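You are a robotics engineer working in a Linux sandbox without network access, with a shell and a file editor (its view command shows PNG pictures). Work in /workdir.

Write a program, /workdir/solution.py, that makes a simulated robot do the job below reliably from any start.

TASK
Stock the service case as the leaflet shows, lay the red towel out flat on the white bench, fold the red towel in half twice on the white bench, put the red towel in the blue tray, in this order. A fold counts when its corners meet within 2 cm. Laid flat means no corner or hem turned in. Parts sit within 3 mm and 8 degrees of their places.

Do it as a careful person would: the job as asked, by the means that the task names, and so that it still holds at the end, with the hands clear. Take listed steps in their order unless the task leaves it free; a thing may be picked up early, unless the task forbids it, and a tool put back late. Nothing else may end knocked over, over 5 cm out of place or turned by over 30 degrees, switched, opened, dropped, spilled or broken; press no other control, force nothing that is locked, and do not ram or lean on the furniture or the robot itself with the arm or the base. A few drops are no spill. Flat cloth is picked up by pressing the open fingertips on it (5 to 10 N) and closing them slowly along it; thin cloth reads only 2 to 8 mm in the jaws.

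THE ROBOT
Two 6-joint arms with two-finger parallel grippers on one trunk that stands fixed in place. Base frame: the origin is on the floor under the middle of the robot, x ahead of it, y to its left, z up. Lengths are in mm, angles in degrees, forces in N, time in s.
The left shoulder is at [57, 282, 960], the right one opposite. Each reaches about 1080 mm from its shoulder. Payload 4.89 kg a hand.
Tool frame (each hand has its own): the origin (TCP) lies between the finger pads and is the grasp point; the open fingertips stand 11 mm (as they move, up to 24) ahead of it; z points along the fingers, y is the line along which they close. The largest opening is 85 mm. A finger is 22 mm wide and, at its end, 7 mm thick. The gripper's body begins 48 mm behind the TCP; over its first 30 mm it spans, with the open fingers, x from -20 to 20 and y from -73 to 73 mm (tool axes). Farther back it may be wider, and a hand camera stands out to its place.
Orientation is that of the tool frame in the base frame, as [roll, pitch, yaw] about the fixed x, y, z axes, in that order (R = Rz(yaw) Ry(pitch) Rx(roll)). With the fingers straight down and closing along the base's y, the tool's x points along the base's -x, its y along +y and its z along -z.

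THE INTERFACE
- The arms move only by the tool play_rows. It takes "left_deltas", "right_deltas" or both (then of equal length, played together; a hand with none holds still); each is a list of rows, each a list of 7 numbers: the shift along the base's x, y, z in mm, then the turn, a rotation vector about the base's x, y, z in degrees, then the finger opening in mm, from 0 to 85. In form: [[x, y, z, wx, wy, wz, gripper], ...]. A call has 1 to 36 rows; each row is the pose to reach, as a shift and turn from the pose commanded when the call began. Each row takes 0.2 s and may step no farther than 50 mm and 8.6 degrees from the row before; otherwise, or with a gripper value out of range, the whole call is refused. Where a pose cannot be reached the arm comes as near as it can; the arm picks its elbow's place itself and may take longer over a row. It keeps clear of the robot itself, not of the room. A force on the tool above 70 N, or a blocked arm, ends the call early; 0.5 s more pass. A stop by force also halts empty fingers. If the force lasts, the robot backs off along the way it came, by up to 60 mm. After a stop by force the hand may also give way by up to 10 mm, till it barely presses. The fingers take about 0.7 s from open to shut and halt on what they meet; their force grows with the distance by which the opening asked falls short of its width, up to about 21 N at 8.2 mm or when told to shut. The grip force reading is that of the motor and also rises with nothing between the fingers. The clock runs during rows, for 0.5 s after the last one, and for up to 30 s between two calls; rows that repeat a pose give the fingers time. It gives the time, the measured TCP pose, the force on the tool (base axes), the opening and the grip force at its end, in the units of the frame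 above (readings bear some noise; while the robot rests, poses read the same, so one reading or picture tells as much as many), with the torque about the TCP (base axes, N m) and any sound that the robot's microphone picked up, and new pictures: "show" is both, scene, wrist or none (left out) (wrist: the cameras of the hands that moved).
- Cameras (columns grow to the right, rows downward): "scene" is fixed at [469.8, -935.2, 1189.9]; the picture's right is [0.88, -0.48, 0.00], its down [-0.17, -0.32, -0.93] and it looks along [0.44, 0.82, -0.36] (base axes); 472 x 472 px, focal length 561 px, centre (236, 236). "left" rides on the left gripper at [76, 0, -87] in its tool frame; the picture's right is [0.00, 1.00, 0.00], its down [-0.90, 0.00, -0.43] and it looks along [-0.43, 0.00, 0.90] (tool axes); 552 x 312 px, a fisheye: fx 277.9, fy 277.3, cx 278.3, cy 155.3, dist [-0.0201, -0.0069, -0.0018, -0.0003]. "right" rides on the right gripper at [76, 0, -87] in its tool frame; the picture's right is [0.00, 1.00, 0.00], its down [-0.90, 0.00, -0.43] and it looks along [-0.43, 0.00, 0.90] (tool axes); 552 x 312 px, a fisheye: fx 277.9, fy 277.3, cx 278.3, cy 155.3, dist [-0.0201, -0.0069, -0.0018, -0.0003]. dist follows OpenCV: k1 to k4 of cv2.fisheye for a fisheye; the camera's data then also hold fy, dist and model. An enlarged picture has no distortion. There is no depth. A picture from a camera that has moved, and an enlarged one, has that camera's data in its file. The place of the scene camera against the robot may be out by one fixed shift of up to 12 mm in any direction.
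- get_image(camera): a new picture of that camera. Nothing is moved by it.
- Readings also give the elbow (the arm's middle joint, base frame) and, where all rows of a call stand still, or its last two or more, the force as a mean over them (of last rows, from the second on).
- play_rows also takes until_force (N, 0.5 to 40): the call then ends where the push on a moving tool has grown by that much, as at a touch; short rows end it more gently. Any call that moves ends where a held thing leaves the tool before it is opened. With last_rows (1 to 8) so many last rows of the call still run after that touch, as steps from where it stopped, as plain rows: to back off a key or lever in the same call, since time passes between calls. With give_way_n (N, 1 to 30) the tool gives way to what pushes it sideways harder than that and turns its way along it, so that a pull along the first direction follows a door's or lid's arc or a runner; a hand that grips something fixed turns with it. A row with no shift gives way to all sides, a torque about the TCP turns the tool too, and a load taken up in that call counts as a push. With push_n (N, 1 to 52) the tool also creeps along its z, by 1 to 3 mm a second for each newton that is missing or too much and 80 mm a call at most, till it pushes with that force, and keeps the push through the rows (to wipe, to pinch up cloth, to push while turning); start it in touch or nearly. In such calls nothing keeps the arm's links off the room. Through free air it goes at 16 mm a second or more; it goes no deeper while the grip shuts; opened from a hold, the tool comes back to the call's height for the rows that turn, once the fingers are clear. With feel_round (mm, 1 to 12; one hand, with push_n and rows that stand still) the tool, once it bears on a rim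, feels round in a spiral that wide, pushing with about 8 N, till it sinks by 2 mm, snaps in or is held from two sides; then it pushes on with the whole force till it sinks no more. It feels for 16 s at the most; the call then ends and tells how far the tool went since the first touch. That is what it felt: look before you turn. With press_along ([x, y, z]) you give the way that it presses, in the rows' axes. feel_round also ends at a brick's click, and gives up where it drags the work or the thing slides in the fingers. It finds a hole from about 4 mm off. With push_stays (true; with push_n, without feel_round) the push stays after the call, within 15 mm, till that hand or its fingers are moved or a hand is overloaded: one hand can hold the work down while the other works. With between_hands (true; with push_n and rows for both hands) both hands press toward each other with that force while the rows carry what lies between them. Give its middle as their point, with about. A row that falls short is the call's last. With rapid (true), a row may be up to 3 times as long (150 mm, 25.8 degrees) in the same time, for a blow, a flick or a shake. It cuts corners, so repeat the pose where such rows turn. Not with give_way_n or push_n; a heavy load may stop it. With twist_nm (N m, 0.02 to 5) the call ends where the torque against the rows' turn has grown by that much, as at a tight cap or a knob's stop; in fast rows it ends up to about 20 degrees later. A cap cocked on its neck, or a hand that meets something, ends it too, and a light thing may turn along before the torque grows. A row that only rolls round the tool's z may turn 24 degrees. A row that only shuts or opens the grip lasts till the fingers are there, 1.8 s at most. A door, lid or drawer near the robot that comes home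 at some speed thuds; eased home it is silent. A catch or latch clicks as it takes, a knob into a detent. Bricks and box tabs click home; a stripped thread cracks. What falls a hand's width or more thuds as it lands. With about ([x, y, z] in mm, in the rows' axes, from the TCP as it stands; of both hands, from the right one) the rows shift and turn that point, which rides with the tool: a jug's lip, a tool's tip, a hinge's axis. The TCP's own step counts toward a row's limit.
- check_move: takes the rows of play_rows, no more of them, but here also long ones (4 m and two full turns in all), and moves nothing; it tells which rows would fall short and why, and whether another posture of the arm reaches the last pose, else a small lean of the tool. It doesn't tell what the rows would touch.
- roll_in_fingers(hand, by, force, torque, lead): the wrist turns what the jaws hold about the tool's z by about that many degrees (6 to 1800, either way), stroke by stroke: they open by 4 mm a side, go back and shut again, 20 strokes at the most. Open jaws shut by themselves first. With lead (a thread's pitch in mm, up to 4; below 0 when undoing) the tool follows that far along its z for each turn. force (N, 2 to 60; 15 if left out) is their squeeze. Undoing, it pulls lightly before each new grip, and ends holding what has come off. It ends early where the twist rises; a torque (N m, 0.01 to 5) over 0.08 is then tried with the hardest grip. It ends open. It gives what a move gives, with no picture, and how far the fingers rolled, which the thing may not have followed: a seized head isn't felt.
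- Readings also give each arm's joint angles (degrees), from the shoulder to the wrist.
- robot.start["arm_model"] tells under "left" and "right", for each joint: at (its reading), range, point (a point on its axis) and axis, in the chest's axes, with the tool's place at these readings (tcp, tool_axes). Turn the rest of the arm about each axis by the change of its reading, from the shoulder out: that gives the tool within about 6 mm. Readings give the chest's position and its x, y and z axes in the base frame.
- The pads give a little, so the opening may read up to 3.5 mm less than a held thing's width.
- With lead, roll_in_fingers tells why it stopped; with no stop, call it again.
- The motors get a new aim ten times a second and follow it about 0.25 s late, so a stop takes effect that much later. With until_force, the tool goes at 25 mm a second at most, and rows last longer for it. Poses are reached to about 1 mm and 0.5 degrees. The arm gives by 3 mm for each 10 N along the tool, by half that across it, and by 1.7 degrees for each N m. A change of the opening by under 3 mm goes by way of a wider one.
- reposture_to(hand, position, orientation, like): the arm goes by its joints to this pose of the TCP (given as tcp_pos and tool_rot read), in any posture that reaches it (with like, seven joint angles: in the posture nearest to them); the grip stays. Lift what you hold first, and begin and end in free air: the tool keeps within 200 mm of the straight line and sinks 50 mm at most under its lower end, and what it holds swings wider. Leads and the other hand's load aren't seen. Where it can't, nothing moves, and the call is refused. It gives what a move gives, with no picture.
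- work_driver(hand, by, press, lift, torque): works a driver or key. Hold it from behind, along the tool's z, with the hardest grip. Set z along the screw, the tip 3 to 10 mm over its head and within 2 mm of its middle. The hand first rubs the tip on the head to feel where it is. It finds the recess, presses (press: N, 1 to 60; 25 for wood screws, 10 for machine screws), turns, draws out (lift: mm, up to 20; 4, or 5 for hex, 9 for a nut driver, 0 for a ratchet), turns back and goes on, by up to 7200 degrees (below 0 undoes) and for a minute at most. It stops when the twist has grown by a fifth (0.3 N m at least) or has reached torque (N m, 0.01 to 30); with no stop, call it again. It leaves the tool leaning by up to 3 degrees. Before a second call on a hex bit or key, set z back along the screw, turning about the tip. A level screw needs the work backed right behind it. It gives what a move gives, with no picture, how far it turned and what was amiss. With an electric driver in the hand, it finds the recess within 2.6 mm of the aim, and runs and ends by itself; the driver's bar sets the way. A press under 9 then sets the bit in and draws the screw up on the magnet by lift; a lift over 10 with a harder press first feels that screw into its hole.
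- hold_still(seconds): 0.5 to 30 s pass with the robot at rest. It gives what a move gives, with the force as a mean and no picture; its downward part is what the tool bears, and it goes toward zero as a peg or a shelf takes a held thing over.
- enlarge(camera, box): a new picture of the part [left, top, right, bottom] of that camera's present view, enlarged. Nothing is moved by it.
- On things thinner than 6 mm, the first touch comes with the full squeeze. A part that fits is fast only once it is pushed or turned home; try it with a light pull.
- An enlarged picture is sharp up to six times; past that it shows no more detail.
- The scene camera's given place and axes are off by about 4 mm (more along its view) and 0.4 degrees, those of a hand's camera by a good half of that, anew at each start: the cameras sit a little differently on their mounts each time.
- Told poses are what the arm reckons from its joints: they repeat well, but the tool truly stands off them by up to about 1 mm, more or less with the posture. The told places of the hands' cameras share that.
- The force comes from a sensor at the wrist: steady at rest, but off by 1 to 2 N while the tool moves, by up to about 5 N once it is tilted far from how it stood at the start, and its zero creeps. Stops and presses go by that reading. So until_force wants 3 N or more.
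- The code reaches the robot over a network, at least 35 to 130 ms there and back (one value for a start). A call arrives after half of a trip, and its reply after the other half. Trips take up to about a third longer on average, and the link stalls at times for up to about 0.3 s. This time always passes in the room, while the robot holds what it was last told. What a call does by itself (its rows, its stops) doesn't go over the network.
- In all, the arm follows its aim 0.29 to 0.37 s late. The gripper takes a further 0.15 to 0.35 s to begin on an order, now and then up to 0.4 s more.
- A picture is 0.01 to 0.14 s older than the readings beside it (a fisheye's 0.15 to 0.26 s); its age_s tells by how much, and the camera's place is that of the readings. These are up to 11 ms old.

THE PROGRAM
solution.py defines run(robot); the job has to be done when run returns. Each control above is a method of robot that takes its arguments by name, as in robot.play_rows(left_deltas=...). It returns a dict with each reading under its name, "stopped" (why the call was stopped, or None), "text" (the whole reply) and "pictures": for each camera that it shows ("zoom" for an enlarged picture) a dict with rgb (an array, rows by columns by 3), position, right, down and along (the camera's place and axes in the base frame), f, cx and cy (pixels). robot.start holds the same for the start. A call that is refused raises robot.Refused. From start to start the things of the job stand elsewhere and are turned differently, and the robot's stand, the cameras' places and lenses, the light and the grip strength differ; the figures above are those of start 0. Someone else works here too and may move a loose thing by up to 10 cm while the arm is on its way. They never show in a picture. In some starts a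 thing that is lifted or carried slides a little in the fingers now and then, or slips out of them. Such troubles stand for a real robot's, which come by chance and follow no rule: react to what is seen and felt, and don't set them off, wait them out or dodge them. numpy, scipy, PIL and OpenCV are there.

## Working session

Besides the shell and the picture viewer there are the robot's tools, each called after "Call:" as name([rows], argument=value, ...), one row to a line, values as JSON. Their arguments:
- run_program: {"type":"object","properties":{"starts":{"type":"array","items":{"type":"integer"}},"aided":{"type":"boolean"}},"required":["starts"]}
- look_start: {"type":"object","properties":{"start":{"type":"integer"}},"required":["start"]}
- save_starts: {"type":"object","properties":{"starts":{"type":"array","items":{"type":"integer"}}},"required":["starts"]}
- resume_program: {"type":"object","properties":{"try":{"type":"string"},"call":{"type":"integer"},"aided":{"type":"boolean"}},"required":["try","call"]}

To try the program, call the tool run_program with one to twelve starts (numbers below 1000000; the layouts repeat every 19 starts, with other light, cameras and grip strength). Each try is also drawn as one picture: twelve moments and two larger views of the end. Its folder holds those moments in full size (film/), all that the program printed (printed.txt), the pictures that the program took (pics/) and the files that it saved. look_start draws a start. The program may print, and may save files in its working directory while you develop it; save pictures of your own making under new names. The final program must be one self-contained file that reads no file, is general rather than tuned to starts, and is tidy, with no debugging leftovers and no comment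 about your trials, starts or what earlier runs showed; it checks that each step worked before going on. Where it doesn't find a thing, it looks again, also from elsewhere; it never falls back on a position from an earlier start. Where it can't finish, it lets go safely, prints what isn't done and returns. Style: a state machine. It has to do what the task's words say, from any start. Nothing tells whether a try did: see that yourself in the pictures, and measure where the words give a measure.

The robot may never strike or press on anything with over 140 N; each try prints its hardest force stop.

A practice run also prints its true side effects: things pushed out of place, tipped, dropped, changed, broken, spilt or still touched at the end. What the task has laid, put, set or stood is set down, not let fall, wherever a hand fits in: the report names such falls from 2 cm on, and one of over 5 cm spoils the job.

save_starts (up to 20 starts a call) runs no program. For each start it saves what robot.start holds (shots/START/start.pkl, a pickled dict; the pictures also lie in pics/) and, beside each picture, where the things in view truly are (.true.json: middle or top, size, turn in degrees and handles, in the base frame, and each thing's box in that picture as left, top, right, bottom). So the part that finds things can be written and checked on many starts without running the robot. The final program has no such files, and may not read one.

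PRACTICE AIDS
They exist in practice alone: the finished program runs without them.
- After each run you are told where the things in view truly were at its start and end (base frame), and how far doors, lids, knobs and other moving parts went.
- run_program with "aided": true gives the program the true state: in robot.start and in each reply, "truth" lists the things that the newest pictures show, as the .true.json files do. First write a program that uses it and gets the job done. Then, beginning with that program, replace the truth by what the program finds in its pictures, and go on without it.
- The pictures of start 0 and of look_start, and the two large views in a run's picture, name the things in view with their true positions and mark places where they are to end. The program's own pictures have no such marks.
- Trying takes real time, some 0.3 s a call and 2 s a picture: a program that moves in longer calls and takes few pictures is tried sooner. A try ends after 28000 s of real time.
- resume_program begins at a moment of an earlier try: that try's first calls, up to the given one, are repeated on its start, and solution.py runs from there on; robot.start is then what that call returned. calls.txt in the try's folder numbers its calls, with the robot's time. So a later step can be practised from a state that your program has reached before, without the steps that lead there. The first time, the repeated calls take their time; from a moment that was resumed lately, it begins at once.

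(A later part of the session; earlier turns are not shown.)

```bash
cd /workdir && cat src/40_vision.py src/50_finding.py src/55_scene.py
```

```text
# ---------------------------------------------------------------- seeing

EDGE_BINS = 8
HUES = {"red": (-22, 12, 0.35), "orange": (9, 32, 0.45), "brass": (28, 62, 0.4), "green": (100, 170, 0.3),
        "blue": (195, 240, 0.4), "purple": (242, 300, 0.18)}


def camera_pose(picture):
    pose = shift(*picture["position"])
    pose[:3, :3] = Rotation.from_matrix(np.array([picture["right"], picture["down"], picture["along"]]).T).as_matrix()
    return pose


def white_balance(rgb):
    """Gains that turn the bright, pale part of a picture grey."""
    pixels = np.reshape(rgb, (-1, 3)).astype(float)
    pale = pixels[(np.ptp(pixels, axis=1) < 0.35 * pixels.max(1)) & (pixels.min(1) > np.median(pixels.min(1)))]
    return pale.mean() / pale.mean(0) if len(pale) else np.ones(3)


class View:
    """One undistorted picture and the camera that took it."""

    def __init__(self, picture, hand, tool, gap, mount, mount_error, balance):
        self.rgb = cv2.GaussianBlur(np.asarray(picture["rgb"], np.float32) * np.float32(balance), (0, 0), 1.0)
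        self.f, self.centre = picture["f"], np.array([picture["cx"], picture["cy"]]) - 0.5
        self.told = tool @ mount
        self.pose = self.told @ mount_error
        self.hand, self.tool, self.gap = hand, tool, gap
        self.masks, self.edge_maps = {}, None

    def pixels(self, points):
        """Pixels of points in the camera's own frame."""
        return points[..., :2] / np.maximum(points[..., 2:], 1.0) * self.f + self.centre

    def project(self, points):
        return self.pixels(placed(inverse(self.pose), points))

    def on_plane(self, pixels, z):
        flat = (np.asarray(pixels, float) - self.centre) / self.f
        rays = np.concatenate([flat, np.ones_like(flat[..., :1])], -1) @ self.pose[:3, :3].T
        return self.pose[:3, 3] + rays * (z - self.pose[2, 3]) / np.minimum(rays[..., 2:], -1e-3)

    def frames(self, pixels, margin=3):
        return ((pixels > margin) & (pixels < np.array(self.rgb.shape[1::-1]) - 1 - margin)).all(-1)

    def index(self, pixels):
        whole = np.clip(np.round(pixels), 0, np.array(self.rgb.shape[1::-1]) - 1).astype(int)
        return whole[..., 1], whole[..., 0]

    def shows(self, points, things=(), margin=0.0):
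        """Which points are in the picture, hidden neither by the hand nor by things (shape, pose)."""
        eye = self.pose[:3, 3]
        local, local_eye = placed(inverse(self.tool), points), placed(inverse(self.tool), eye)
        near, far = ray_spans(hand_boxes(self.gap)[:-1] + [[-margin], [margin]], local_eye, local - local_eye)
        shown = self.frames(self.project(points)) & ~((near < far) & (near < 0.99) & (far > 0)).any(0)
        for shape, pose in things:
            shown[shown] = ~shape.hides(placed(inverse(pose), points[shown]), placed(inverse(pose), eye))
        return shown

    def past_hand(self):
        """The pixels that the hand does not cover."""
        if "past hand" not in self.masks:
            height, width = self.rgb.shape[:2]
            flat = (np.stack(np.meshgrid(spaced(0, width, 6), spaced(0, height, 6)), -1) - self.centre) / self.f
            points = placed(self.pose, 400 * np.dstack([flat, np.ones(flat.shape[:2])]))
            free = np.uint8(self.shows(points.reshape(-1, 3), margin=2.0).reshape(flat.shape[:2]))
            self.masks["past hand"] = cv2.resize(cv2.erode(free, None), (width, height)) > 0
        return self.masks["past hand"]

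    def mask(self, colour):
        if colour not in self.masks:
            hue, saturation, value = cv2.split(cv2.cvtColor(self.rgb / 255, cv2.COLOR_RGB2HSV))
            bright = min(np.percentile(value[::4, ::4], 85), 0.75)
            if colour in HUES:
                low, high, least = HUES[colour]
                found = ((hue - low) % 360 < high - low) & (saturation > least) & (saturation * value > 0.025 + 0.04 * bright)
            elif colour == "hole":
                size = int(14 * self.f / 250) | 1
                around = cv2.morphologyEx(value, cv2.MORPH_CLOSE, np.ones((size, size), np.uint8))
                found = (value < 0.72 * around) & (around > 0.42 * bright) & (saturation * value < 0.12)
            else:
                found = {"white": (saturation < 0.3) & (value > 0.3 * bright),
                         "steel": (saturation < 0.4) & (value > 0.22 * bright),
                         "dark": (value < 0.5) & (saturation * value < 0.12),
                         "black": (value < 0.62 * bright) & (saturation * value < 0.12), "any": value >= 0}[colour]
            self.masks[colour] = found
        return self.masks[colour]

    def blobs(self, colour, z, least, most):
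        """Middles of the patches of a colour, taken to lie at height z, whose areas are within limits."""
        mask = cv2.morphologyEx(self.mask(colour).astype(np.uint8), cv2.MORPH_CLOSE, np.ones((3, 3), np.uint8))
        _, _, stats, middles = cv2.connectedComponentsWithStats(mask)
        points = self.on_plane(middles[1:], z)
        areas = stats[1:, cv2.CC_STAT_AREA] * (placed(inverse(self.pose), points)[:, 2] / self.f) ** 2
        return points[(areas > least) & (areas < most) & self.shows(points)]

    def edge_distances(self):
        """For each direction of the edge normal, the distance in quarter pixels to the nearest such edge."""
        if self.edge_maps is None:
            dx, dy = cv2.Sobel(self.rgb, cv2.CV_32F, 1, 0), cv2.Sobel(self.rgb, cv2.CV_32F, 0, 1)
            channel = (dx * dx + dy * dy).argmax(-1)[..., None]
            dx, dy = (np.take_along_axis(d, channel, -1)[..., 0] * 8 for d in (dx, dy))
            grain = max(np.percentile(np.hypot(dx, dy), 40), 28.0)
            edges = cv2.Canny(dx.astype(np.int16), dy.astype(np.int16), 2.5 * grain, 4.5 * grain, L2gradient=True) > 0
            angle = np.degrees(np.arctan2(dy, dx))
            facing = (edges & (np.abs(wrapped(angle - k * 180 / EDGE_BINS, 180)) < 22) for k in range(EDGE_BINS))
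            self.edge_maps = np.array([cv2.convertScaleAbs(cv2.distanceTransform(np.uint8(~found), cv2.DIST_L2, 3), alpha=4)
                                       for found in facing])
        return self.edge_maps

    def outline(self, shape, pose, others=()):
        """The edge points of a shape that this view shows, and their directions, in the shape's frame."""
        points, directions = shape.edges(placed(inverse(pose), self.pose[:3, 3]))
        shown = self.shows(placed(pose, points), [(shape, pose), *others])
        return points[shown], directions[shown]

    def edge_offsets(self, pixels, normals, reach):
        """How far along its normal each pixel is from a clear edge; NaN where there is none."""
        steps = np.arange(-np.ceil(reach) - 1.5, np.ceil(reach) + 1.6, 0.5)
        lines = np.float32(pixels[:, None] + normals[:, None] * steps[:, None])
        profile = cv2.remap(self.rgb, lines[..., 0], lines[..., 1], cv2.INTER_CUBIC, None, cv2.BORDER_REPLICATE)
        slope = length(profile[:, 2:] - profile[:, :-2])
        before, middle, after = slope[:, :-2], slope[:, 1:-1], slope[:, 2:]
        merit = np.sqrt(middle) * ((middle >= before) & (middle > after) & (middle > 2.5))
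        merit = merit * np.exp(-(steps[2:-2] / reach) ** 2)
        pick = np.arange(len(pixels)), merit.argmax(1)
        fine = 0.25 * (after[pick] - before[pick]) / np.maximum(2 * middle[pick] - before[pick] - after[pick], 1e-6)
        return np.where(merit[pick] > 0, steps[2:-2][pick[1]] + fine, np.nan)


def edge_match(shape, pose, shifts, views, slack, others=()):
    """For each shift of the pose, the share of the outline that lies within about slack of an edge."""
    total, count = np.zeros(len(shifts)), 0
    for view in views:
        points, directions = view.outline(shape, pose, others)
        if not len(points):
            continue
        thin = slice(None, None, len(points) // 200 + 1)
        seen = inverse(view.pose) @ pose
        points, ahead = placed(seen, points[thin]), placed(seen, points[thin] + directions[thin])
        along = view.pixels(ahead) - view.pixels(points)
        bins = np.round(np.arctan2(along[:, 0], -along[:, 1]) / np.pi * EDGE_BINS).astype(int) % EDGE_BINS
        pixels = view.pixels(points + (shifts @ view.pose[:3, :3])[:, None])
        distances = view.edge_distances()[(bins, *view.index(pixels))] / 4
        total += np.exp(-(distances / np.hypot(slack * view.f / points[:, 2], 1.3)) ** 2).sum(1)
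        count += len(points)
    return total / max(count, 25)


def colour_match(shape, pose, views, others=()):
    """How well the shape's colours agree with the pictures, 0 to 1, each colour counting alike."""
    hits = {colour: [] for colour in set(shape.colours)}
    points = placed(pose, shape.points)
    for view in views:
        shown = view.shows(points, [(shape, pose), *others])
        for colour, found in hits.items():
            pixels = view.project(points[shown & (shape.colours == colour)])
            cell = 2.5 * shape.step * view.f / length(pose[:3, 3] - view.pose[:3, 3])
            _, evenly = np.unique(np.round(pixels / cell), axis=0, return_index=True)
            found.extend(view.mask(colour)[view.index(pixels[evenly])])
    shares = [np.mean(found) for found in hits.values() if len(found) > 3]
    return float(np.prod(shares) ** (1 / len(shares))) if shares else 0.0


def grid(reach, step):
    line = np.arange(-reach, reach + step / 2, step)
    return np.array([(x, y, 0.0) for x in line for y in line])


def search(shape, guesses, views, reach, step, others=()):
    """The best of the guessed poses, each slid sideways by up to reach. Returns (match, pose)."""
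    shifts, best = grid(reach, step), (-1.0, None)
    for guess in guesses:
        match = edge_match(shape, guess, shifts, views, step, others)
        if match.max() > best[0]:
            best = match.max(), shift(*shifts[match.argmax()]) @ guess
    return best


def align(scene, spread, reaches=(3.0, 2.0, 1.2, 0.8, 0.6), others=(), start=None):
    """Fits unknowns so that outlines meet the edges in the pictures.

    scene(x) lists (shape, its pose, view, camera pose); spread is how far each unknown is expected to stray.
    """
    spread = np.asarray(spread, float)
    x = np.zeros(len(spread)) if start is None else np.array(start, float)
    for reach in reaches:
        nudged = [scene(x + 0.01 * step) for step in np.eye(len(x))]
        slopes, gaps = [np.zeros((0, len(x)))], [np.zeros(0)]
        for k, (shape, pose, view, camera) in enumerate(scene(x)):
            points, directions = view.outline(shape, pose, others)
            if not len(points):
                continue
            seen = placed(inverse(camera) @ pose, points)
            pixels = view.pixels(seen)
            normals = unit(view.pixels(placed(inverse(camera) @ pose, points + directions)) - pixels)[:, ::-1] * (1, -1)
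            window = max(min(reach, 1.2 * shape.step) * view.f / np.median(seen[:, 2]), 1.5)
            offsets = view.edge_offsets(pixels, normals, window)
            slope = np.stack([((view.pixels(placed(inverse(s[k][3]) @ s[k][1], points)) - pixels) * normals).sum(1)
                              for s in nudged], 1) / 0.01
            slopes.append(slope[~np.isnan(offsets)] / window)
            gaps.append(offsets[~np.isnan(offsets)] / window)
        slope, gap, step = np.vstack(slopes), np.concatenate(gaps), np.zeros(len(x))
        for width in (1.0, 0.6, 0.4, 0.3, 0.3):
            weight = 1 / (1 + ((gap - slope @ step) / width) ** 2) ** 2
            step = np.linalg.solve((slope.T * weight) @ slope + np.diag(spread ** -2),
                                   (slope.T * weight) @ gap - x / spread ** 2)
        x = x + step
    return x


def slid(pose, x):
    """A pose moved by x, y, z and turned about the upright through its origin."""
    return shift(*(pose[:3, 3] + x[:3])) @ turn(z=x[3]) @ shift(*-pose[:3, 3]) @ pose


def refine(shape, pose, views, spread=(10, 10, 0.01, 20), others=(), reaches=(3.0, 2.0, 1.2, 0.8, 0.6)):
    """The exact pose of a thing that stands on the bench."""
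    return slid(pose, align(lambda x: [(shape, slid(pose, x), v, v.pose) for v in views], spread, reaches, others))


def likeness(shape, pose, views, others=()):
    return edge_match(shape, pose, np.zeros((1, 3)), views, 0.6, others)[0] * colour_match(shape, pose, views, others)


# ---------------------------------------------------------------- finding things

class Plan:
    """A level sheet of square cells onto which pictures are laid, as if seen from above."""

    def __init__(self, middle, half, z, cell=2.0):
        self.corner, self.cell = np.asarray(middle[:2], float) - half, cell
        x, y = np.meshgrid(*(np.arange(0, 2 * h, cell) for h in np.broadcast_to(half, 2)))
        self.points = np.dstack([x + self.corner[0], y + self.corner[1], np.full(x.shape, z)])

    def to_bench(self, cells):
        return np.asarray(cells) * self.cell + self.corner

    def to_cells(self, points):
        return (np.asarray(points)[..., :2] - self.corner) / self.cell

    def lay(self, view, image):
        """The image of a view on the sheet, and the cells that the view shows."""
        pixels = np.float32(view.project(self.points))
        return (cv2.remap(np.float32(image), pixels, None, cv2.INTER_LINEAR),
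                cv2.remap(np.float32(view.past_hand()), pixels, None, cv2.INTER_NEAREST) > 0)

    def cover(self, views, *colours):
        """The cells that have one of the colours in most of the views that show them."""
        votes = 0.0
        for view in views:
            found, shown = self.lay(view, np.any([view.mask(colour) for colour in colours], axis=0))
            votes = votes + shown * (found - 0.5)
        return np.uint8(votes > 0)

    def patches(self, cover, least):
        """The outlines of the patches with at least this area."""
        outlines, _ = cv2.findContours(cover, cv2.RETR_EXTERNAL, cv2.CHAIN_APPROX_NONE)
        return [self.to_bench(o[:, 0]) for o in outlines if cv2.contourArea(o) * self.cell ** 2 >= least]


def disc(radius):
    return cv2.getStructuringElement(cv2.MORPH_ELLIPSE, (2 * int(radius) + 1,) * 2)


def on_bench(bench, points, margin=0.0):
    return (np.abs(placed(inverse(bench), points)[..., :2]) < np.subtract(BENCH_HALF, margin)).all(-1)


def find_bench(views):
    """The pose of the bench top, from its front edge and its ends."""
    guess = shift(950, 0, BENCH_HEIGHT)
    for axis, reach in ((0, 120), (1, 260), (0, 12)):
        shifts = np.outer(np.arange(-reach, reach, 2.0), np.eye(3)[axis])
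        match = edge_match(BENCH, guess, shifts, views, 3.0)
        guess = shift(*shifts[match.argmax()]) @ guess
    return refine(BENCH, guess, views, (5, 5, 0.01, 0.001), reaches=(6, 4, 3))


def find_container(shape, colours, bench, views, others=()):
    """Finds the case or the tray by its colours. Returns (likeness, pose)."""
    plan = Plan(bench[:3, 3], BENCH_HALF, bench[2, 3] + 0.6 * shape.height, 3.0)
    cover = cv2.morphologyEx(plan.cover(views, *colours), cv2.MORPH_CLOSE, disc(2))
    half = np.array(shape.pieces[0].half)
    guesses = []
    for yaw in range(0, 180, 6):
        local = np.abs(placed(turn(z=-yaw), Plan((0, 0), 181.5, 0, plan.cell).points + (1.5, 1.5, 0))[..., :2])
        inner, outer = (local < half).all(-1), (local < half + 18).all(-1)
        stencil = inner / inner.sum() - (outer & ~inner) / (outer & ~inner).sum()
        _, fit, _, cell = cv2.minMaxLoc(cv2.filter2D(np.float32(cover), -1, stencil, borderType=cv2.BORDER_REPLICATE))
        guesses.append((fit, yaw, plan.to_bench(cell)))
    fit, yaw, middle = max(guesses, key=lambda guess: guess[0])
    if fit < 0.2:
        return 0.0, None
    middle = shift(*middle, bench[2, 3])
    views = best_views(views, placed(middle @ turn(z=yaw), shape.points[::20]))
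    return fit_container(shape, [middle @ turn(z=yaw + flip) for flip in (0, 90, 180, 270)], views, 30, others)


def fit_container(shape, guesses, views, reach, others=(), rise=0.01):
    """The best fit of the case or the tray near the guesses. Returns (match, pose)."""
    _, pose = search(shape, [guess @ turn(z=d) for guess in guesses for d in range(-6, 7, 2)], views, reach, 2, others)
    pose = refine(shape, pose, views, (10, 10, rise, 20), others)
    return edge_match(shape, pose, np.zeros((1, 3)), views, 1.5, others)[0], pose


def best_views(views, points, count=3):
    def worth(view):
        return view.shows(points).mean() ** 2 * view.f / length(points.mean(0) - view.pose[:3, 3])
    ranked = sorted(views, key=worth, reverse=True)[:count]
    return [view for view in ranked if worth(view) >= 0.5 * worth(ranked[0])]


def calibrate(bench, edge_views, pad_views):
    """The error of a hand camera's mount and of the bench's x, from pictures of its front edge and of the pads."""
    def mount(x):
        return shift(*x[:3]) @ turn(*x[3:6])

    def scene(x, views):
        return [(pads, view.tool @ turn(y=90), view, view.told @ mount(x)) for view in pad_views] + [
            (BENCH, shift(x=x[6]) @ bench, view, view.told @ mount(x)) for view in views]

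    pads = pad_sides(WIDE_OPEN + 0.1)
    layers = [grid(8, 0.8) + (0, 0, z) for z in range(-10, 11, 2)]
    match = [sum(edge_match(pads, view.tool @ turn(y=90), -errors @ view.told[:3, :3].T, [view], 0.7) for view in pad_views)
             for errors in layers]
    x = np.r_[np.vstack(layers)[np.argmax(match)], 0, 0, 0, 0]
    x = align(lambda x: scene(x, []), [9, 9, 9, 0.01, 0.01, 0.3, 1], (1.2, 0.8, 0.6), start=x)
    x = align(lambda x: scene(x, edge_views), [9, 9, 9, 0.3, 0.3, 0.3, 20], (12, 6, 3, 1.5, 1, 0.7), start=x)
    return mount(x), x[6]


def upright_guesses(part, spot):
    return [shift(*spot) @ turn(z=yaw) for yaw in np.arange(0, max(part.period, 1), 10)]


def fit_part(part, guesses, views, reach, others=()):
    """The best fit of a part near the guesses. Returns (likeness, pose)."""
    _, pose = search(part.shape, guesses, views, reach, 2.0, others)
    _, pose = search(part.shape, [slid(pose, (0, 0, 0, yaw)) for yaw in range(-6, 7, 3)], views, 2.1, 0.7, others)
    pose = refine(part.shape, pose, views, others=others, reaches=(1.5, 1.0, 0.7, 0.5))
    return likeness(part.shape, pose, views, others), pose


def spots(part, bench, views):
    """Places on the bench where the views show a patch of the part's colour."""
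    colour, height = part.mark
    found = []
    for view in views:
        for point in view.blobs(colour, bench[2, 3] + height, *((6, 90) if colour == "hole" else (40, 9000))):
            if on_bench(bench, point, -15) and all(length(point[:2] - other[:2]) > 9 for other in found):
                found.append(np.append(point[:2], bench[2, 3]))
    return found


# ---------------------------------------------------------------- what stands where

HALF_VIEWS = ((68, 0, 298, 215), (258, 0, 488, 215))
CLEAR_HEIGHT = BENCH_HEIGHT + 130    # an empty hand passes over everything on the bench


class Scene:
    """Where the things on the bench are, as last seen."""

    def __init__(self, rig):
        self.rig = rig
        self.parts = leaflet()
        self.stand = Part("spring stand", SPRING_STAND, mark=("orange", 6))
        self.bench = self.case = self.tray = None
        self.edge = None     # x of the bench's front edge
        self.towel = None    # x and y of the towel's middle
        # For each hand that holds the towel, the older hold first: its fingertips' pose in the frame of the held hem.
        self.towel_holds = {}
        self.lane = None     # y of the middle of the place where the towel is worked on
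        self.viewpoints = itertools.cycle([(0, 0, 0), (-55, 60, -15), (-30, -60, -25)])

    def sweep(self):
        """Pictures of the whole bench from both hands, each time from other places."""
        views, stations, offset = [], [(680, 0), (820, 5), (880, 25)], shift(*next(self.viewpoints))
        for tracks, order in (((130, -450), stations), ((450, -130), stations[::-1])):
            for x, lean in order:
                goals = {hand: offset @ tool_pose((x, y, BENCH_HEIGHT + 290), 0, lean) for hand, y in zip(HANDS, tracks)}
                self.rig.travel(goals, BENCH_HEIGHT + 260, WIDE_OPEN)
                views += [self.rig.look(hand, box) for hand in HANDS for box in HALF_VIEWS]
        return views

    def measure_bench(self, views):
        """Finds the bench, then sights straight down its front edge to learn how the cameras sit."""
        rig, bench = self.rig, find_bench(views)
        edge_views, pad_views = {hand: [] for hand in HANDS}, {hand: [] for hand in HANDS}
        below = {hand: placed(bench, (4 - BENCH_HALF[0], side * 280 - bench[1, 3], 0)) for hand, side in SIDE.items()}
        for yaw in (90, 0, -90):
            goals = {}
            for hand, side in SIDE.items():
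                camera = tool_pose((0, 0, 0), side * yaw, -10) @ rig.mount[hand]
                goals[hand] = tool_pose(below[hand] + 400 * UP - camera[:3, 3], side * yaw, -10)
            rig.go(goals, rest=2)
            for hand in HANDS:
                edge_views[hand].append(rig.look_at(hand, below[hand], 90))
                pad_views[hand].append(rig.look_at(hand, placed(rig.pose(hand), hand_boxes(WIDE_OPEN)[[0, 4]]), 10))
        errors = []
        for hand in HANDS:
            rig.mount_error[hand], error = calibrate(bench, edge_views[hand], pad_views[hand])
            errors.append(error)
            log("mount", hand, rig.mount_error[hand][:3, 3], rotation_vector(rig.mount_error[hand]) * 10, bench[0, 3] + error - 345)
        for view in views:
            view.pose = view.told @ rig.mount_error[view.hand]
        self.bench = shift(x=np.mean(errors)) @ bench
        self.edge = self.bench[0, 3] - BENCH_HALF[0]
        for arm in rig.arm.values():
            arm.bench_edge = self.edge

    def identify(self, views):
        """Finds everything that is not yet in the case. Returns the names of what it misses."""
        finders = {"case": self.find_case, "tray": self.find_tray, "towel": self.find_towel}
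        missing = [name for name, find in finders.items() if not find(views)]
        loose = [part for part in self.parts if not part.seated]
        # The white idler stands out least, so it is sought where nothing else is.
        for part in (self.stand, *loose):
            part.pose = None
        for part in sorted((self.stand, *loose), key=lambda part: part.mark[0] == "hole"):
            self.find_part(part, views)
        return missing + [part.name for part in loose if part.pose is None]

    def find_case(self, views):
        match, pose = find_container(CASE, ("black", "brass"), self.bench, views)
        log("case", match, pose is not None and (pose[:2, 3], bearing(pose[:3, 0])))
        if match > 0.42:
            self.set_case(pose)
        return match > 0.42

    def find_tray(self, views):
        match, pose = find_container(TRAY, ("blue",), self.bench, views)
        log("tray", match, pose is not None and (pose[:2, 3], int(bearing(pose[:3, 0]))))
        if match > 0.42:
            self.tray = pose
        return match > 0.42

    def find_towel(self, views):
        plan = Plan(self.bench[:3, 3], BENCH_HALF, BENCH_HEIGHT + 8, 3.0)
        patches = plan.patches(plan.cover(views, "red"), 6000)
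        if patches:
            self.towel = max(patches, key=len).mean(0)
        return bool(patches)

    def find_part(self, part, views):
        """Looks for a part all over these views. Tells whether it was found."""
        part.pose, best = None, 0.45 if part.mark[0] == "hole" else 0.18
        others = self.things()
        for spot in spots(part, self.bench, views):
            if self.is_free(spot):
                near = best_views(views, spot + part.shape.points[::10])
                score, pose = fit_part(part, upright_guesses(part, spot), near, 16)
                if score > best and self.is_free(pose[:3, 3]):
                    best, part.pose = score, pose
        log("found", part.name, best, part.pose is not None and part.pose[:2, 3])
        return part.pose is not None

    def set_case(self, pose):
        for part in self.parts:
            if part.seated:
                part.pose = pose @ inverse(self.case) @ part.pose
        self.case = pose

    def things(self, without=None):
        """The shapes and poses of the small things whose places are known."""
        return [(part.shape, part.pose) for part in (*self.parts, self.stand)
                if part.pose is not None and part is not without]

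    def containers(self):
        return [(shape, pose) for shape, pose in ((CASE, self.case), (TRAY, self.tray)) if pose is not None]

    def leaflet_foot(self):
        """The least x at which the leaflet, which leans behind the case, can stand."""
        return max(placed(self.case, CASE.points)[:, 0].max() + 8, self.bench[0, 3] + 105)

    def is_free(self, spot):
        """Whether no known thing stands on this spot of the bench."""
        if self.case is not None and spot[0] > self.leaflet_foot():
            return False
        return not any((np.abs(placed(inverse(pose), spot))[:2] < shape.points.max(0)[:2] + 3).all()
                       for shape, pose in self.things() + self.containers())

    def obstacles(self, near, without=None):
        """Points on whatever stands round a place."""
        foot = self.leaflet_foot()
        ramp = [(foot + z / 2, self.case[1, 3] + y, BENCH_HEIGHT + z) for y in range(-340, 341, 17) for z in range(0, 280, 14)]
        points = np.vstack([ramp] + [placed(pose, shape.points) for shape, pose in self.things(without) + self.containers()])
        return points[length(points[:, :2] - near[:2]) < 95 + points[:, 2] - BENCH_HEIGHT]

    def room(self, pose, gap):
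        """How far a hand at this tool pose stays from everything but the bench and the towel."""
        points = np.vstack([self.obstacles(near) for near in placed(pose, [(0, 0, 0), (65, 0, -100)])])
        return hand_distance(hand_boxes(gap), placed(inverse(pose), points)).min(initial=99.0)
```

```bash
cd /workdir && cat src/60_stocking.py src/70_outline.py src/80_towel.py
```

```text
# ---------------------------------------------------------------- stocking the case

PICK_PLAY, RELEASE_PLAY = 16.0, 6.0    # how much wider than the part the fingers open
CARRY_HEIGHT = 102.0                   # of a carried part's foot over the bench
ENTRY_HEIGHT = 40.0                    # of its foot over the bench, just above the pegs
# Where a part is tried round its seat: away from the camera, which is the less certain way, and across.
PECKS = sorted(((0.6 + 1.1 * (i + j / 2), 0.95 * j) for i in range(-4, 5) for j in range(-2, 3)),
               key=lambda peck: np.hypot(peck[0] - 0.7, 1.3 * peck[1]))[:21]


def width_across(shape, hold):
    """The width, between the fingers, of a shape that has this pose in the tool frame."""
    return np.ptp(placed(hold, shape.points)[:, 1])


class Stocker:
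    """Moves that take a part from the bench to its seat."""

    def __init__(self, rig, scene):
        self.rig, self.scene = rig, scene
        self.hand = "right"
        self.hold = None        # the pose of the part in the tool frame
        self.hold_match = 0.0   # how well that pose fitted the picture when the part was taken
        self.taken_from = None  # the pose in which the part stood
        self.seat = None        # the pose in the case that the part is taken to

    def merit(self, hand, pose, gap, obstacles):
        """How good a tool pose is for reach and room; below 0 where it will not do."""
        arm = self.rig.arm[hand]
        slack = min(arm.slack(pose), arm.slack(shift(z=CARRY_HEIGHT) @ pose))
        if slack < 4:
            return -np.inf
        room = hand_distance(hand_boxes(gap), placed(inverse(pose), obstacles)).min(initial=8.0)
        roll = abs(wrapped(bearing(-pose[:3, 0]) - arm.azimuth(pose)))
        return room + min(slack, 15) / 10 - roll / 120 - 50 * (room < 1)

    def seats(self, part):
        """The poses in which the part is right in its seat."""
        return [self.scene.case @ shift(*part.seat) @ turn(z=yaw) for yaw in np.arange(0, 360, part.period or 15)]

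    def choose_grasp(self, part):
        """Chooses a hand and a hold that suit both the part's place and its seat."""
        round_part = self.scene.obstacles(part.pose[:3, 3], part)
        round_seat = self.scene.obstacles(placed(self.scene.case, part.seat), part)
        best = -np.inf
        for lean, height, hand in itertools.product(range(0, 41, 8), part.grip_heights, HANDS[::-1]):
            cost = lean / 20 + (height - part.grip_heights[0]) / 15
            if 19 - cost < best + 1:
                continue
            rise = height + PAD_HALF_WIDTH * np.sin(np.radians(lean)) + 8 * np.cos(np.radians(lean))
            for yaw in range(0, int(part.period) or 1, 90 if part.boxy else 15):
                pads = tool_pose((0, 0, rise), yaw, lean)
                width = width_across(part.shape, inverse(pads))
                grasp = pads @ shift(z=8 - fingertip(width))
                stands = [part.pose @ turn(z=turned) for turned in np.arange(0, 360, part.period or 15)]
                picks = [self.merit(hand, pose @ grasp, width + PICK_PLAY, round_part) for pose in stands]
                seats = self.seats(part)
                places = [self.merit(hand, pose @ grasp, width + RELEASE_PLAY, round_seat) for pose in seats]
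                if max(picks) + max(places) - cost > best:
                    best = max(picks) + max(places) - cost
                    choice = hand, inverse(grasp), stands[np.argmax(picks)], seats[np.argmax(places)]
                    note = lean, height, max(picks), max(places)
        if best < -60:
            raise Trouble(f"no way to take the {part.name} to its seat")
        self.hand, self.hold, part.pose, seat = choice
        self.seat = inverse(self.scene.case) @ seat
        log("grasp", part.name, self.hand, *note)

    def sight(self, part):
        """Looks at a standing part from close by. Tells whether it is still where it was."""
        view = self.rig.look_at(self.hand, placed(part.pose, part.shape.points[::7]), 16)
        others = [(shape, pose) for shape, pose in self.scene.things(part) if length((pose - part.pose)[:3, 3]) < 130]
        score, pose = fit_part(part, [shift(z=(self.scene.case - part.pose)[2, 3]) @ part.pose], [view], 6, others)
        log("sight", score, (pose - part.pose)[:2, 3], true_error(part, pose))
        if score > 0.3:
            part.pose = pose if part.period else shift(*(pose - part.pose)[:3, 3]) @ part.pose
        return score > 0.3

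    def pick(self, part):
        """Takes a part off the bench. Tells whether it was there to be taken."""
        rig, hand, grasp = self.rig, self.hand, inverse(self.hold)
        width = width_across(part.shape, self.hold)
        rig.park(other_hand(hand))
        above = placed(part.pose, part.shape.points)[:, 2].max() + 36 - (part.pose @ grasp)[2, 3]
        rig.travel({hand: shift(z=above) @ part.pose @ grasp}, CLEAR_HEIGHT, width + PICK_PLAY)
        if not self.sight(part):
            return False
        rig.go({hand: part.pose @ grasp}, speed=90, rest=1)
        rig.settle(hand, part.pose @ grasp)
        if not self.sight(part):
            return False
        rig.set_grip([hand], 0)
        self.hold[[0, 2], 3] = (inverse(rig.pose(hand)) @ part.pose)[[0, 2], 3]
        self.taken_from, part.pose, self.hold_match = part.pose, None, 0.0
        self.check_held(part)
        self.sight_hold(part)
        rig.go({hand: shift(z=CARRY_HEIGHT) @ rig.pose(hand)}, speed=140)
        self.check_held(part)
        return True

    def holds(self, part):
        rig, hand = self.rig, self.hand
        return rig.grip[hand] == 0 and -4.5 < rig.gap(hand) - width_across(part.shape, self.hold) < 3

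    def check_held(self, part):
        if not self.holds(part):
            raise Trouble(f"the {part.name} is not in the fingers")

    def sight_hold(self, part, others=()):
        """Sees how the part sits in the fingers now."""
        tool, shape = self.rig.pose(self.hand), part.shape
        view = self.rig.look_at(self.hand, placed(tool @ self.hold, shape.points[::7]), 14)

        def slipped(pose, x):
            return tool @ shift(*x[:3]) @ turn(y=x[3]) @ inverse(tool) @ pose @ turn(z=x[4])

        def fitted(pose, spread):
            x = align(lambda x: [(shape, slipped(pose, x), view, view.pose)], spread, (1.5, 1.0, 0.7, 0.5), others)
            return edge_match(shape, slipped(pose, x), np.zeros((1, 3)), [view], 0.5, others)[0], slipped(pose, x)

        twist = 3.0 if part.period and not part.boxy else 0.01
        match, pose = fitted(tool @ self.hold, (0.5, 0.5, 0.2, 0.5, twist))
        log("hold", match, true_error(part, pose), true_hold(part, tool))
        if match < 0.8 * self.hold_match:
            guesses = [shift(z=-drop) @ slipped(tool @ self.hold, (0, 0, 0, tilt, 0))
                       for drop in range(-4, 25) for tilt in (-8, -4, 0, 4, 8)]
            other = fitted(search(shape, guesses, [view], 2.1, 0.7, others)[1], (1, 0.5, 1, 2, twist))
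            log("SLID", other[0], true_error(part, other[1]))
            if other[0] > max(match + 0.1, 0.7 * self.hold_match):
                match, pose = other
        self.hold_match = self.hold_match or match
        if match > 0.3:
            self.hold = inverse(tool) @ pose

    def sight_case(self, held=()):
        """Sees exactly where the case is from where the hand is now."""
        scene = self.scene
        view = self.rig.look(self.hand, (128, 0, 428, 260))
        others = [(part.shape, part.pose) for part in scene.parts if part.seated] + list(held)
        match, pose = fit_container(CASE, [scene.case], [view], 6, others, rise=1.0)
        log("case", match, (pose - scene.case)[:3, 3], pose[2, 3])
        if match < 0.5:
            raise Trouble("the case is not where it was")
        scene.set_case(pose)

    def visit_case(self):
        """Brings a hand over the case and looks at it."""
        case = self.scene.case
        self.hand = "left" if case[1, 3] > 0 else "right"
        self.rig.park(other_hand(self.hand))
        goal = self.rig.raised(self.hand, tool_pose(case[:3, 3] - (45, 0, 0), 0, 10), CLEAR_HEIGHT)
        self.rig.travel({self.hand: goal}, CLEAR_HEIGHT, WIDE_OPEN)
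        self.sight_case()

    def over_seat(self, height):
        """The tool pose that has the part's foot over its seat, this high over the bench."""
        return self.scene.case @ shift(z=height - self.seat[2, 3]) @ self.seat @ inverse(self.hold)

    def sight_all(self, part):
        self.check_held(part)
        self.sight_hold(part)
        self.sight_case([(part.shape, self.rig.pose(self.hand) @ self.hold)])

    def carry(self, part):
        goal = self.over_seat(CARRY_HEIGHT)
        self.rig.travel({self.hand: goal}, goal[2, 3])
        self.sight_all(part)

    def foot_height(self):
        return (inverse(self.scene.case) @ self.rig.pose(self.hand) @ self.hold)[2, 3]

    def lower(self, part, floor):
        """Lowers the part until it touches, slowly where it passes the rim and where it lands."""
        rig, hand = self.rig, self.hand
        heights = [self.foot_height()]
        while heights[-1] > floor - 3:
            careful = -3 < heights[-1] - part.entry < 5 or heights[-1] < floor + 4
            heights.append(heights[-1] - (1.0 if careful else 3.5))
        rig.play({hand: [(shift(z=height - heights[0]) @ rig.pose(hand), 0.0) for height in heights]}, until_force=3.5)
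        self.check_held(part)

    def ease_in(self, part):
        """Lowers the part, pressing lightly for as long as that gets it deeper. Tells whether it is down."""
        rig, floor = self.rig, part.seat[2]
        for _ in range(5):
            self.lower(part, floor)
            caught = self.foot_height()
            log("  down", caught - floor)
            if caught < floor + 2.5:
                break
            rig.play({self.hand: [(rig.pose(self.hand), 0.0)] * 5}, push_n=3)
            log("  push", self.foot_height() - floor)
            if self.foot_height() > caught - 1.5:
                break
        return self.foot_height() < floor + 4

    def insert(self, part):
        """Lowers the held part into its seat, trying a little aside where it catches. Tells whether it is down."""
        rig, hand = self.rig, self.hand
        rig.go({hand: [shift(z=max(ENTRY_HEIGHT - self.foot_height(), 0)) @ rig.pose(hand),
                       self.over_seat(max(self.foot_height(), ENTRY_HEIGHT)), self.over_seat(part.entry + 7)]}, 90, rest=1)
        facing = turn(z=bearing(-rig.pose(hand)[:3, 0]))
        for count, aside in enumerate(PECKS):
            if count % 7 == 0:
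                self.sight_all(part)
                log("aim", part.name, true_aim(part, rig.pose(hand) @ self.hold, self.scene.case, facing))
            goal = shift(*placed(facing, (*aside, 0))) @ self.over_seat(part.entry + 4)
            rig.go({hand: goal}, speed=40, rest=1)
            log("peck", np.array(aside), placed(inverse(facing), (rig.pose(hand) - self.over_seat(0))[:3, 3])[:2])
            if self.ease_in(part):
                log("  in", placed(inverse(facing), (rig.pose(hand) - self.over_seat(0))[:3, 3])[:2])
                return True
            rig.go({hand: shift(z=part.entry + 5 - self.foot_height()) @ rig.pose(hand)}, speed=40)
        return False

    def release(self, part):
        """Opens the fingers, dips them so that no rim of the part hangs on a pad, and lifts them clear."""
        rig, hand, gap = self.rig, self.hand, width_across(part.shape, self.hold) + RELEASE_PLAY
        tool = rig.pose(hand)
        part.pose = tool @ self.hold
        obstacles = placed(inverse(tool), self.scene.obstacles(part.pose[:3, 3], part))
        dip = np.clip(hand_distance(hand_boxes(gap), obstacles).min(initial=6.0) - 2, 0, 4)
        rig.set_grip([hand], gap)
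        rig.go({hand: shift(z=-dip) @ tool}, speed=10)
        rig.go({hand: shift(z=CARRY_HEIGHT - 10) @ tool}, speed=110, rest=1)

    def put_back(self, part):
        """Stands the part, if it is still in the fingers, where it was taken from."""
        if not self.holds(part):
            return
        goal = shift(z=12) @ self.taken_from @ inverse(self.hold)
        self.rig.travel({self.hand: goal}, goal[2, 3] + CARRY_HEIGHT - 12, speed=120)
        self.lower(part, self.foot_height() - 12)
        self.release(part)

    def is_seated(self, part):
        """Looks whether the part stands upright in its seat."""
        self.rig.set_grip([self.hand], WIDE_OPEN)
        self.sight_case([(part.shape, part.pose)])
        seat = self.scene.case @ self.seat
        view = self.rig.look_at(self.hand, placed(seat, part.shape.points[::7]), 16)
        others = [(CASE, self.scene.case)] + [(p.shape, p.pose) for p in self.scene.parts if p.seated]
        score, pose = fit_part(part, [seat], [view], 4, others)
        error = inverse(seat) @ pose
        log("seated", part.name, score, error[:2, 3], bearing(error[:3, 0]), true_error(part, seat))
        part.pose = pose
        return score > 0.25 and length(error[:2, 3]) < 2.8 and (not part.period or abs(bearing(error[:3, 0])) < 6)


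# ---------------------------------------------------------------- seeing the towel

TOWEL_SIDES = np.array([297.0, 350.0])


@dataclass
class Tip:
    """A place where the towel's outline juts out."""
    point: np.ndarray
    inward: float    # bearing from there into the cloth
    angle: float     # between its two hems
    blunt: float     # how much is missing to a sharp point
    quality: float   # 1 for a true corner that lies flat, toward 0 for anything else
    runs: dict       # how far its left (1) and right (-1) hem run straight


class Outline:
    """The patch that the towel covers on the bench, from what two cameras show of it."""

    def __init__(self, plan, covers, shade):
        self.plan, self.shade = plan, shade
        covers = [cv2.morphologyEx(np.uint8(cover), cv2.MORPH_CLOSE, disc(3)) for cover in covers]
        both, either = np.min(covers, 0), np.max(covers, 0)
        points = max(plan.patches(both, 0), key=lambda patch: cv2.contourArea(np.float32(patch)))[::-1]
        points = ndimage.gaussian_filter1d(points, 1.2, axis=0, mode="wrap")
        way = np.r_[0, np.cumsum(length(np.diff(points, axis=0)))]
        self.points = np.stack([np.interp(np.arange(way[-1]), way, column) for column in points.T], 1)
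        self.area = cv2.contourArea(np.float32(self.points))
        self.middle = self.points.mean(0)
        self.depth = cv2.distanceTransform(either, cv2.DIST_L2, 3) * plan.cell
        self.parallax = self.read(self.depth, self.points)
        self.yaw = wrapped(cv2.minAreaRect(np.float32(self.points))[2], 90)
        # Counterclockwise: near right, far right, far left, near left.
        self.corner_indices = [int((self.points @ heading(self.yaw + a)).argmax()) for a in (-135, -45, 45, 135)]
        self.corners = self.points[self.corner_indices]
        self.sides = length(np.roll(self.corners, -1, 0) - self.corners)
        self.length, self.width = self.sides.reshape(2, 2).mean(0)    # away from the robot, and across

    def read(self, sheet, points):
        return ndimage.map_coordinates(sheet.T, np.moveaxis(self.plan.to_cells(points), -1, 0), order=1)

    def tip(self, index, span=(8, 38)):
        """Judges the outline round one of its points by the straight lines that run toward it."""
        middles, directions, runs, crooked = [], [], {}, 0.0
        for sense in (1, -1):
            run = self.points.take(index + sense * np.arange(*span), 0, mode="wrap")
            _, spread, axes = np.linalg.svd(run - run.mean(0), full_matrices=False)
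            middles.append(run.mean(0))
            directions.append(axes[0] * np.sign(axes[0] @ (run[-1] - run[0])))
            crooked += spread[1] / np.sqrt(len(run))
            onward = self.points.take(index + sense * np.arange(span[1], 100), 0, mode="wrap")
            runs[-sense] = span[1] + np.cumprod(np.abs((onward - middles[-1]) @ axes[1]) < 5).sum()
        angle = (bearing(directions[1]) - bearing(directions[0])) % 360
        along = np.linalg.lstsq(np.stack([directions[0], -directions[1]], 1), middles[1] - middles[0], rcond=None)[0]
        blunt = length(self.points - (middles[0] + along[0] * directions[0])).min()
        lifted = self.parallax.take(index + np.arange(-20, 21), mode="wrap").mean()
        faults = np.array([(angle - 90) / 18, blunt / 5, crooked / 2, lifted / 7])
        return Tip(self.points[index], bearing(directions[0]) + angle / 2, angle, blunt, 1 / (1 + faults @ faults), runs)

    def tips(self):
        ahead, behind = (np.roll(self.points, -step, 0) - self.points for step in (18, -18))
        angle = np.degrees(np.arctan2(behind[:, 1], behind[:, 0]) - np.arctan2(ahead[:, 1], ahead[:, 0])) % 360
        sharpest = (angle == ndimage.minimum_filter1d(angle, 51, mode="wrap")) & (angle < 145)
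        return [self.tip(index) for index in np.flatnonzero(sharpest)]

    def overlap(self, tip):
        """How clearly a hem of this corner is seen to run on, as a fine line, over another layer."""
        clearest = 0.0
        for hem, slant in itertools.product((1, -1), np.arange(-7, 7.1, 0.7)):
            angle = tip.inward + hem * tip.angle / 2 + slant
            line = tip.point + np.outer(np.arange(20, 210, 2), heading(angle))
            line = line[self.read(self.depth, line) > 14][:24]
            if len(line) == 24:
                across = self.read(self.shade, line[:, None] + np.outer(np.arange(-8, 9), heading(angle + 90)))
                ridge = np.median(across[:, 6:] + across[:, :-6] - 2 * across[:, 3:-3], 0)
                clearest = max(clearest, np.abs(ridge).max() / across.mean())
        return clearest

    def upper_corners(self):
        """The flat corners that belong to the upper layer of the doubled towel."""
        corners = [tip for tip in self.tips() if tip.quality > 0.35 and abs(wrapped(tip.inward - 180)) < 50]
        overlaps = [self.overlap(tip) for tip in corners]
        log("overlaps", np.array(overlaps) * 100)
        if max(overlaps, default=0) > 0.035:
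            return [corners[np.argmax(overlaps)]]
        return [tip for tip in corners if min(tip.runs.values()) > 90]

    def hem(self, side):
        """The outline from one corner to the next."""
        first, last = self.corner_indices[side], self.corner_indices[(side + 1) % 4]
        return self.points.take(np.arange(first, first + (last - first) % len(self.points) + 1), 0, mode="wrap")

    def dent(self, side):
        """How far a hem falls short of the straight line between its corners."""
        hem = self.hem(side)
        return ((hem - hem[0]) @ heading(bearing(hem[-1] - hem[0]) + 90)).max()

    def offers_near_hem(self):
        """Whether the towel lies mostly open with one whole hem toward the robot."""
        ends = [self.tip(self.corner_indices[corner], (22, 70)) for corner in (0, 3)]
        log("near hem", self.area / 1000, self.sides[3], [round(e.blunt) for e in ends], self.dent(3))
        return (self.area > 0.85 * TOWEL_SIDES.prod() and np.abs(TOWEL_SIDES - 8 - self.sides[3]).min() < 18
                and max(end.blunt for end in ends) < 11 and self.dent(3) < 12)

    def flaw(self, sides, bluntest):
        """What keeps the outline from being a rectangle with these sides; None if nothing does."""
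        opposite = self.sides.reshape(2, 2)
        sides = np.sort(sides)[np.argsort(opposite.mean(0))]
        diagonals = length(self.corners[:2] - self.corners[2:])
        log("outline", self.area / 1000, self.sides, np.array([self.tip(i, (22, 70)).blunt for i in self.corner_indices]), np.array([self.dent(side) for side in range(4)]), np.ptp(diagonals), self.corners.ravel())
        if np.abs(opposite - sides).max() > 24 or np.ptp(diagonals) > 30:
            return "it has not the size and shape that it should have"
        if max(self.tip(index, (22, 70)).blunt for index in self.corner_indices) > bluntest:
            return "a corner is turned in"
        if max(self.dent(side) for side in range(4)) > 16:
            return "a hem is turned in"
        return None


# ---------------------------------------------------------------- handling the towel

class TowelHands:
    """Moves that spreading and folding have in common."""

    def __init__(self, rig, scene):
        self.rig, self.scene = rig, scene
        self.holds = scene.towel_holds

    @property
    def edge(self):
        return self.scene.edge

    @property
    def level(self):
        return self.scene.bench[2, 3]

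    def look(self):
        """Looks at the towel with the free hands raised. Returns its outline."""
        rig, hands = self.rig, [hand for hand in HANDS if hand not in self.holds]
        for _ in range(4):
            middle = np.array([self.edge + 185, self.scene.towel[1], self.level + 2])
            rig.travel({hand: tool_pose((self.edge + 5, SIDE[hand] * max(SIDE[hand] * middle[1] + 190, -30),
                                         self.level + 450), 0, 12) for hand in hands}, self.level + 150, 8.0)
            plan = Plan(middle, np.array([250, 300]), middle[2], 1.0)
            covers = []
            for hand in hands:
                view = rig.look_at(hand, middle + grid(1, 1) * (215, 265, 0), 0)
                red, shown = plan.lay(view, view.mask("red"))
                covers.append(np.where(shown, red, np.nan))
            covers = np.nan_to_num(np.where(np.isnan(covers), covers[::-1], covers)) > 0.5
            if not plan.patches(np.uint8(covers.all(0)), 6000):
                if self.holds or not self.scene.find_towel(self.scene.sweep()):
                    break
                continue
            outline = Outline(plan, covers, plan.lay(view, view.rgb[..., 0])[0])
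            self.scene.towel = outline.middle
            if self.holds or np.abs(outline.points[:, 1] - middle[1]).max() < 270:
                return outline
        raise Trouble("the towel is not where it was")

    def pressing_pose(self, hand, point, yaw, gap, height=2.0, tilt=np.eye(4)):
        """The tool pose with both fingertips just over the bench round a point; None if out of reach."""
        pose = self.rig.arm[hand].reaching(shift(*point, self.level) @ tilt @ tool_pose((0, 0, 0), yaw), gap, True)
        if pose is None:
            return None
        tips = [(x, y, fingertip(gap)) for x in (-PAD_HALF_WIDTH, PAD_HALF_WIDTH) for y in (-gap / 2 - 7, gap / 2 + 7)]
        return shift(z=self.level + height - placed(pose, tips)[:, 2].min()) @ pose

    def come_down(self, poses, gap):
        for hand in set(HANDS) - set(poses) - set(self.holds):
            self.rig.park(hand)
        self.rig.travel({hand: shift(z=32) @ pose for hand, pose in poses.items()}, self.level + 130, gap)
        self.rig.move(poses, speed=25, until_force=8)

    def slide(self, spots, yaw, pivot, goal, angle=0.0, gap=WIDE_OPEN):
        """Presses on the cloth at spots and slides it so that the pivot comes to the goal, turned by the angle."""
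        steps = int((length(goal - pivot) + 2.5 * abs(angle)) / 7) + 5
        tracks = {hand: [] for hand in spots}
        for share, (hand, spot) in itertools.product(np.linspace(0, 1, steps), spots.items()):
            point = pivot + share * (goal - pivot) + turn(z=share * angle)[:2, :2] @ (spot - pivot)
            facing = yaw + share * angle
            # The nearer hand leans back, out of the other arm's way.
            lean = np.clip(pivot[0] + share * (goal - pivot)[0] - point[0], 0, abs(angle)) / 4
            tilt = turn(*(-lean * heading(facing + 90)))
            tracks[hand].append((self.pressing_pose(hand, point, facing, gap, 5.0, tilt), gap))
            if tracks[hand][-1][0] is None:
                raise Trouble("the towel is out of reach")
        self.come_down({hand: track[0][0] for hand, track in tracks.items()}, gap)
        for first in range(0, steps, 28):
            self.rig.play({hand: [(shift(z=self.rig.pose(hand)[2, 3] - track[first][0][2, 3]) @ pose, gap)
                                  for pose, _ in track[:1] * 6 * (first == 0) + (track + track[-1:])[first:first + 29]]
                           for hand, track in tracks.items()}, push_n=4)
        self.rig.go({hand: shift(z=40) @ self.rig.pose(hand) for hand in spots}, speed=100)

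    def check_held(self):
        if any(self.rig.gap(hand) < 0.5 for hand in self.holds):
            raise Trouble("the towel is not in the fingers")

    def tool_poses(self, way):
        """Each hand's tool poses for stations of the held hem: x, y, height over the bench, pitch, yaw."""
        goals = {hand: [self.rig.arm[hand].reaching(shift(x, y, self.level + z) @ turn(z=yaw) @ turn(y=pitch) @ hold)
                        for x, y, z, pitch, yaw in way] for hand, hold in self.holds.items()}
        if any(pose is None for poses in goals.values() for pose in poses):
            raise Trouble("the towel cannot be taken that far")
        return goals

    def carry(self, way, speed=90.0, rest=0):
        self.rig.go(self.tool_poses(way), speed, rest=rest)
        self.check_held()

    def let_go(self, hands):
        self.rig.set_grip(hands, 30.0, steps=2)
        self.rig.go({hand: shift(z=50) @ self.rig.pose(hand) for hand in hands}, speed=80)
        for hand in hands:
            del self.holds[hand]

    def open_empty_hands(self):
        empty = [hand for hand in self.holds if self.rig.grip[hand] > 0 or self.rig.gap(hand) < 0.5]
        if empty:
            self.let_go(empty)

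    def set_down(self):
        """Lowers whatever the hands hold of the towel onto the free part of the bench and lets go."""
        self.open_empty_hands()
        if not self.holds:
            return
        tips = {hand: self.rig.pose(hand) @ shift(z=fingertip(0)) for hand in self.holds}
        middle = np.mean([pose[:3, 3] for pose in tips.values()], 0)
        for hand, pose in tips.items():
            self.holds[hand] = tool_pose((*(pose[:2, 3] - middle[:2]), 0), bearing(-pose[:3, 0]))
        self.scene.towel = np.array([self.edge + 170, self.scene.lane + 30])
        self.carry([(*middle[:2], 300, 0, 0), (*self.scene.towel, 400, 0, 0), (*self.scene.towel, 40, 0, 0)])
        self.let_go(list(self.holds))
```

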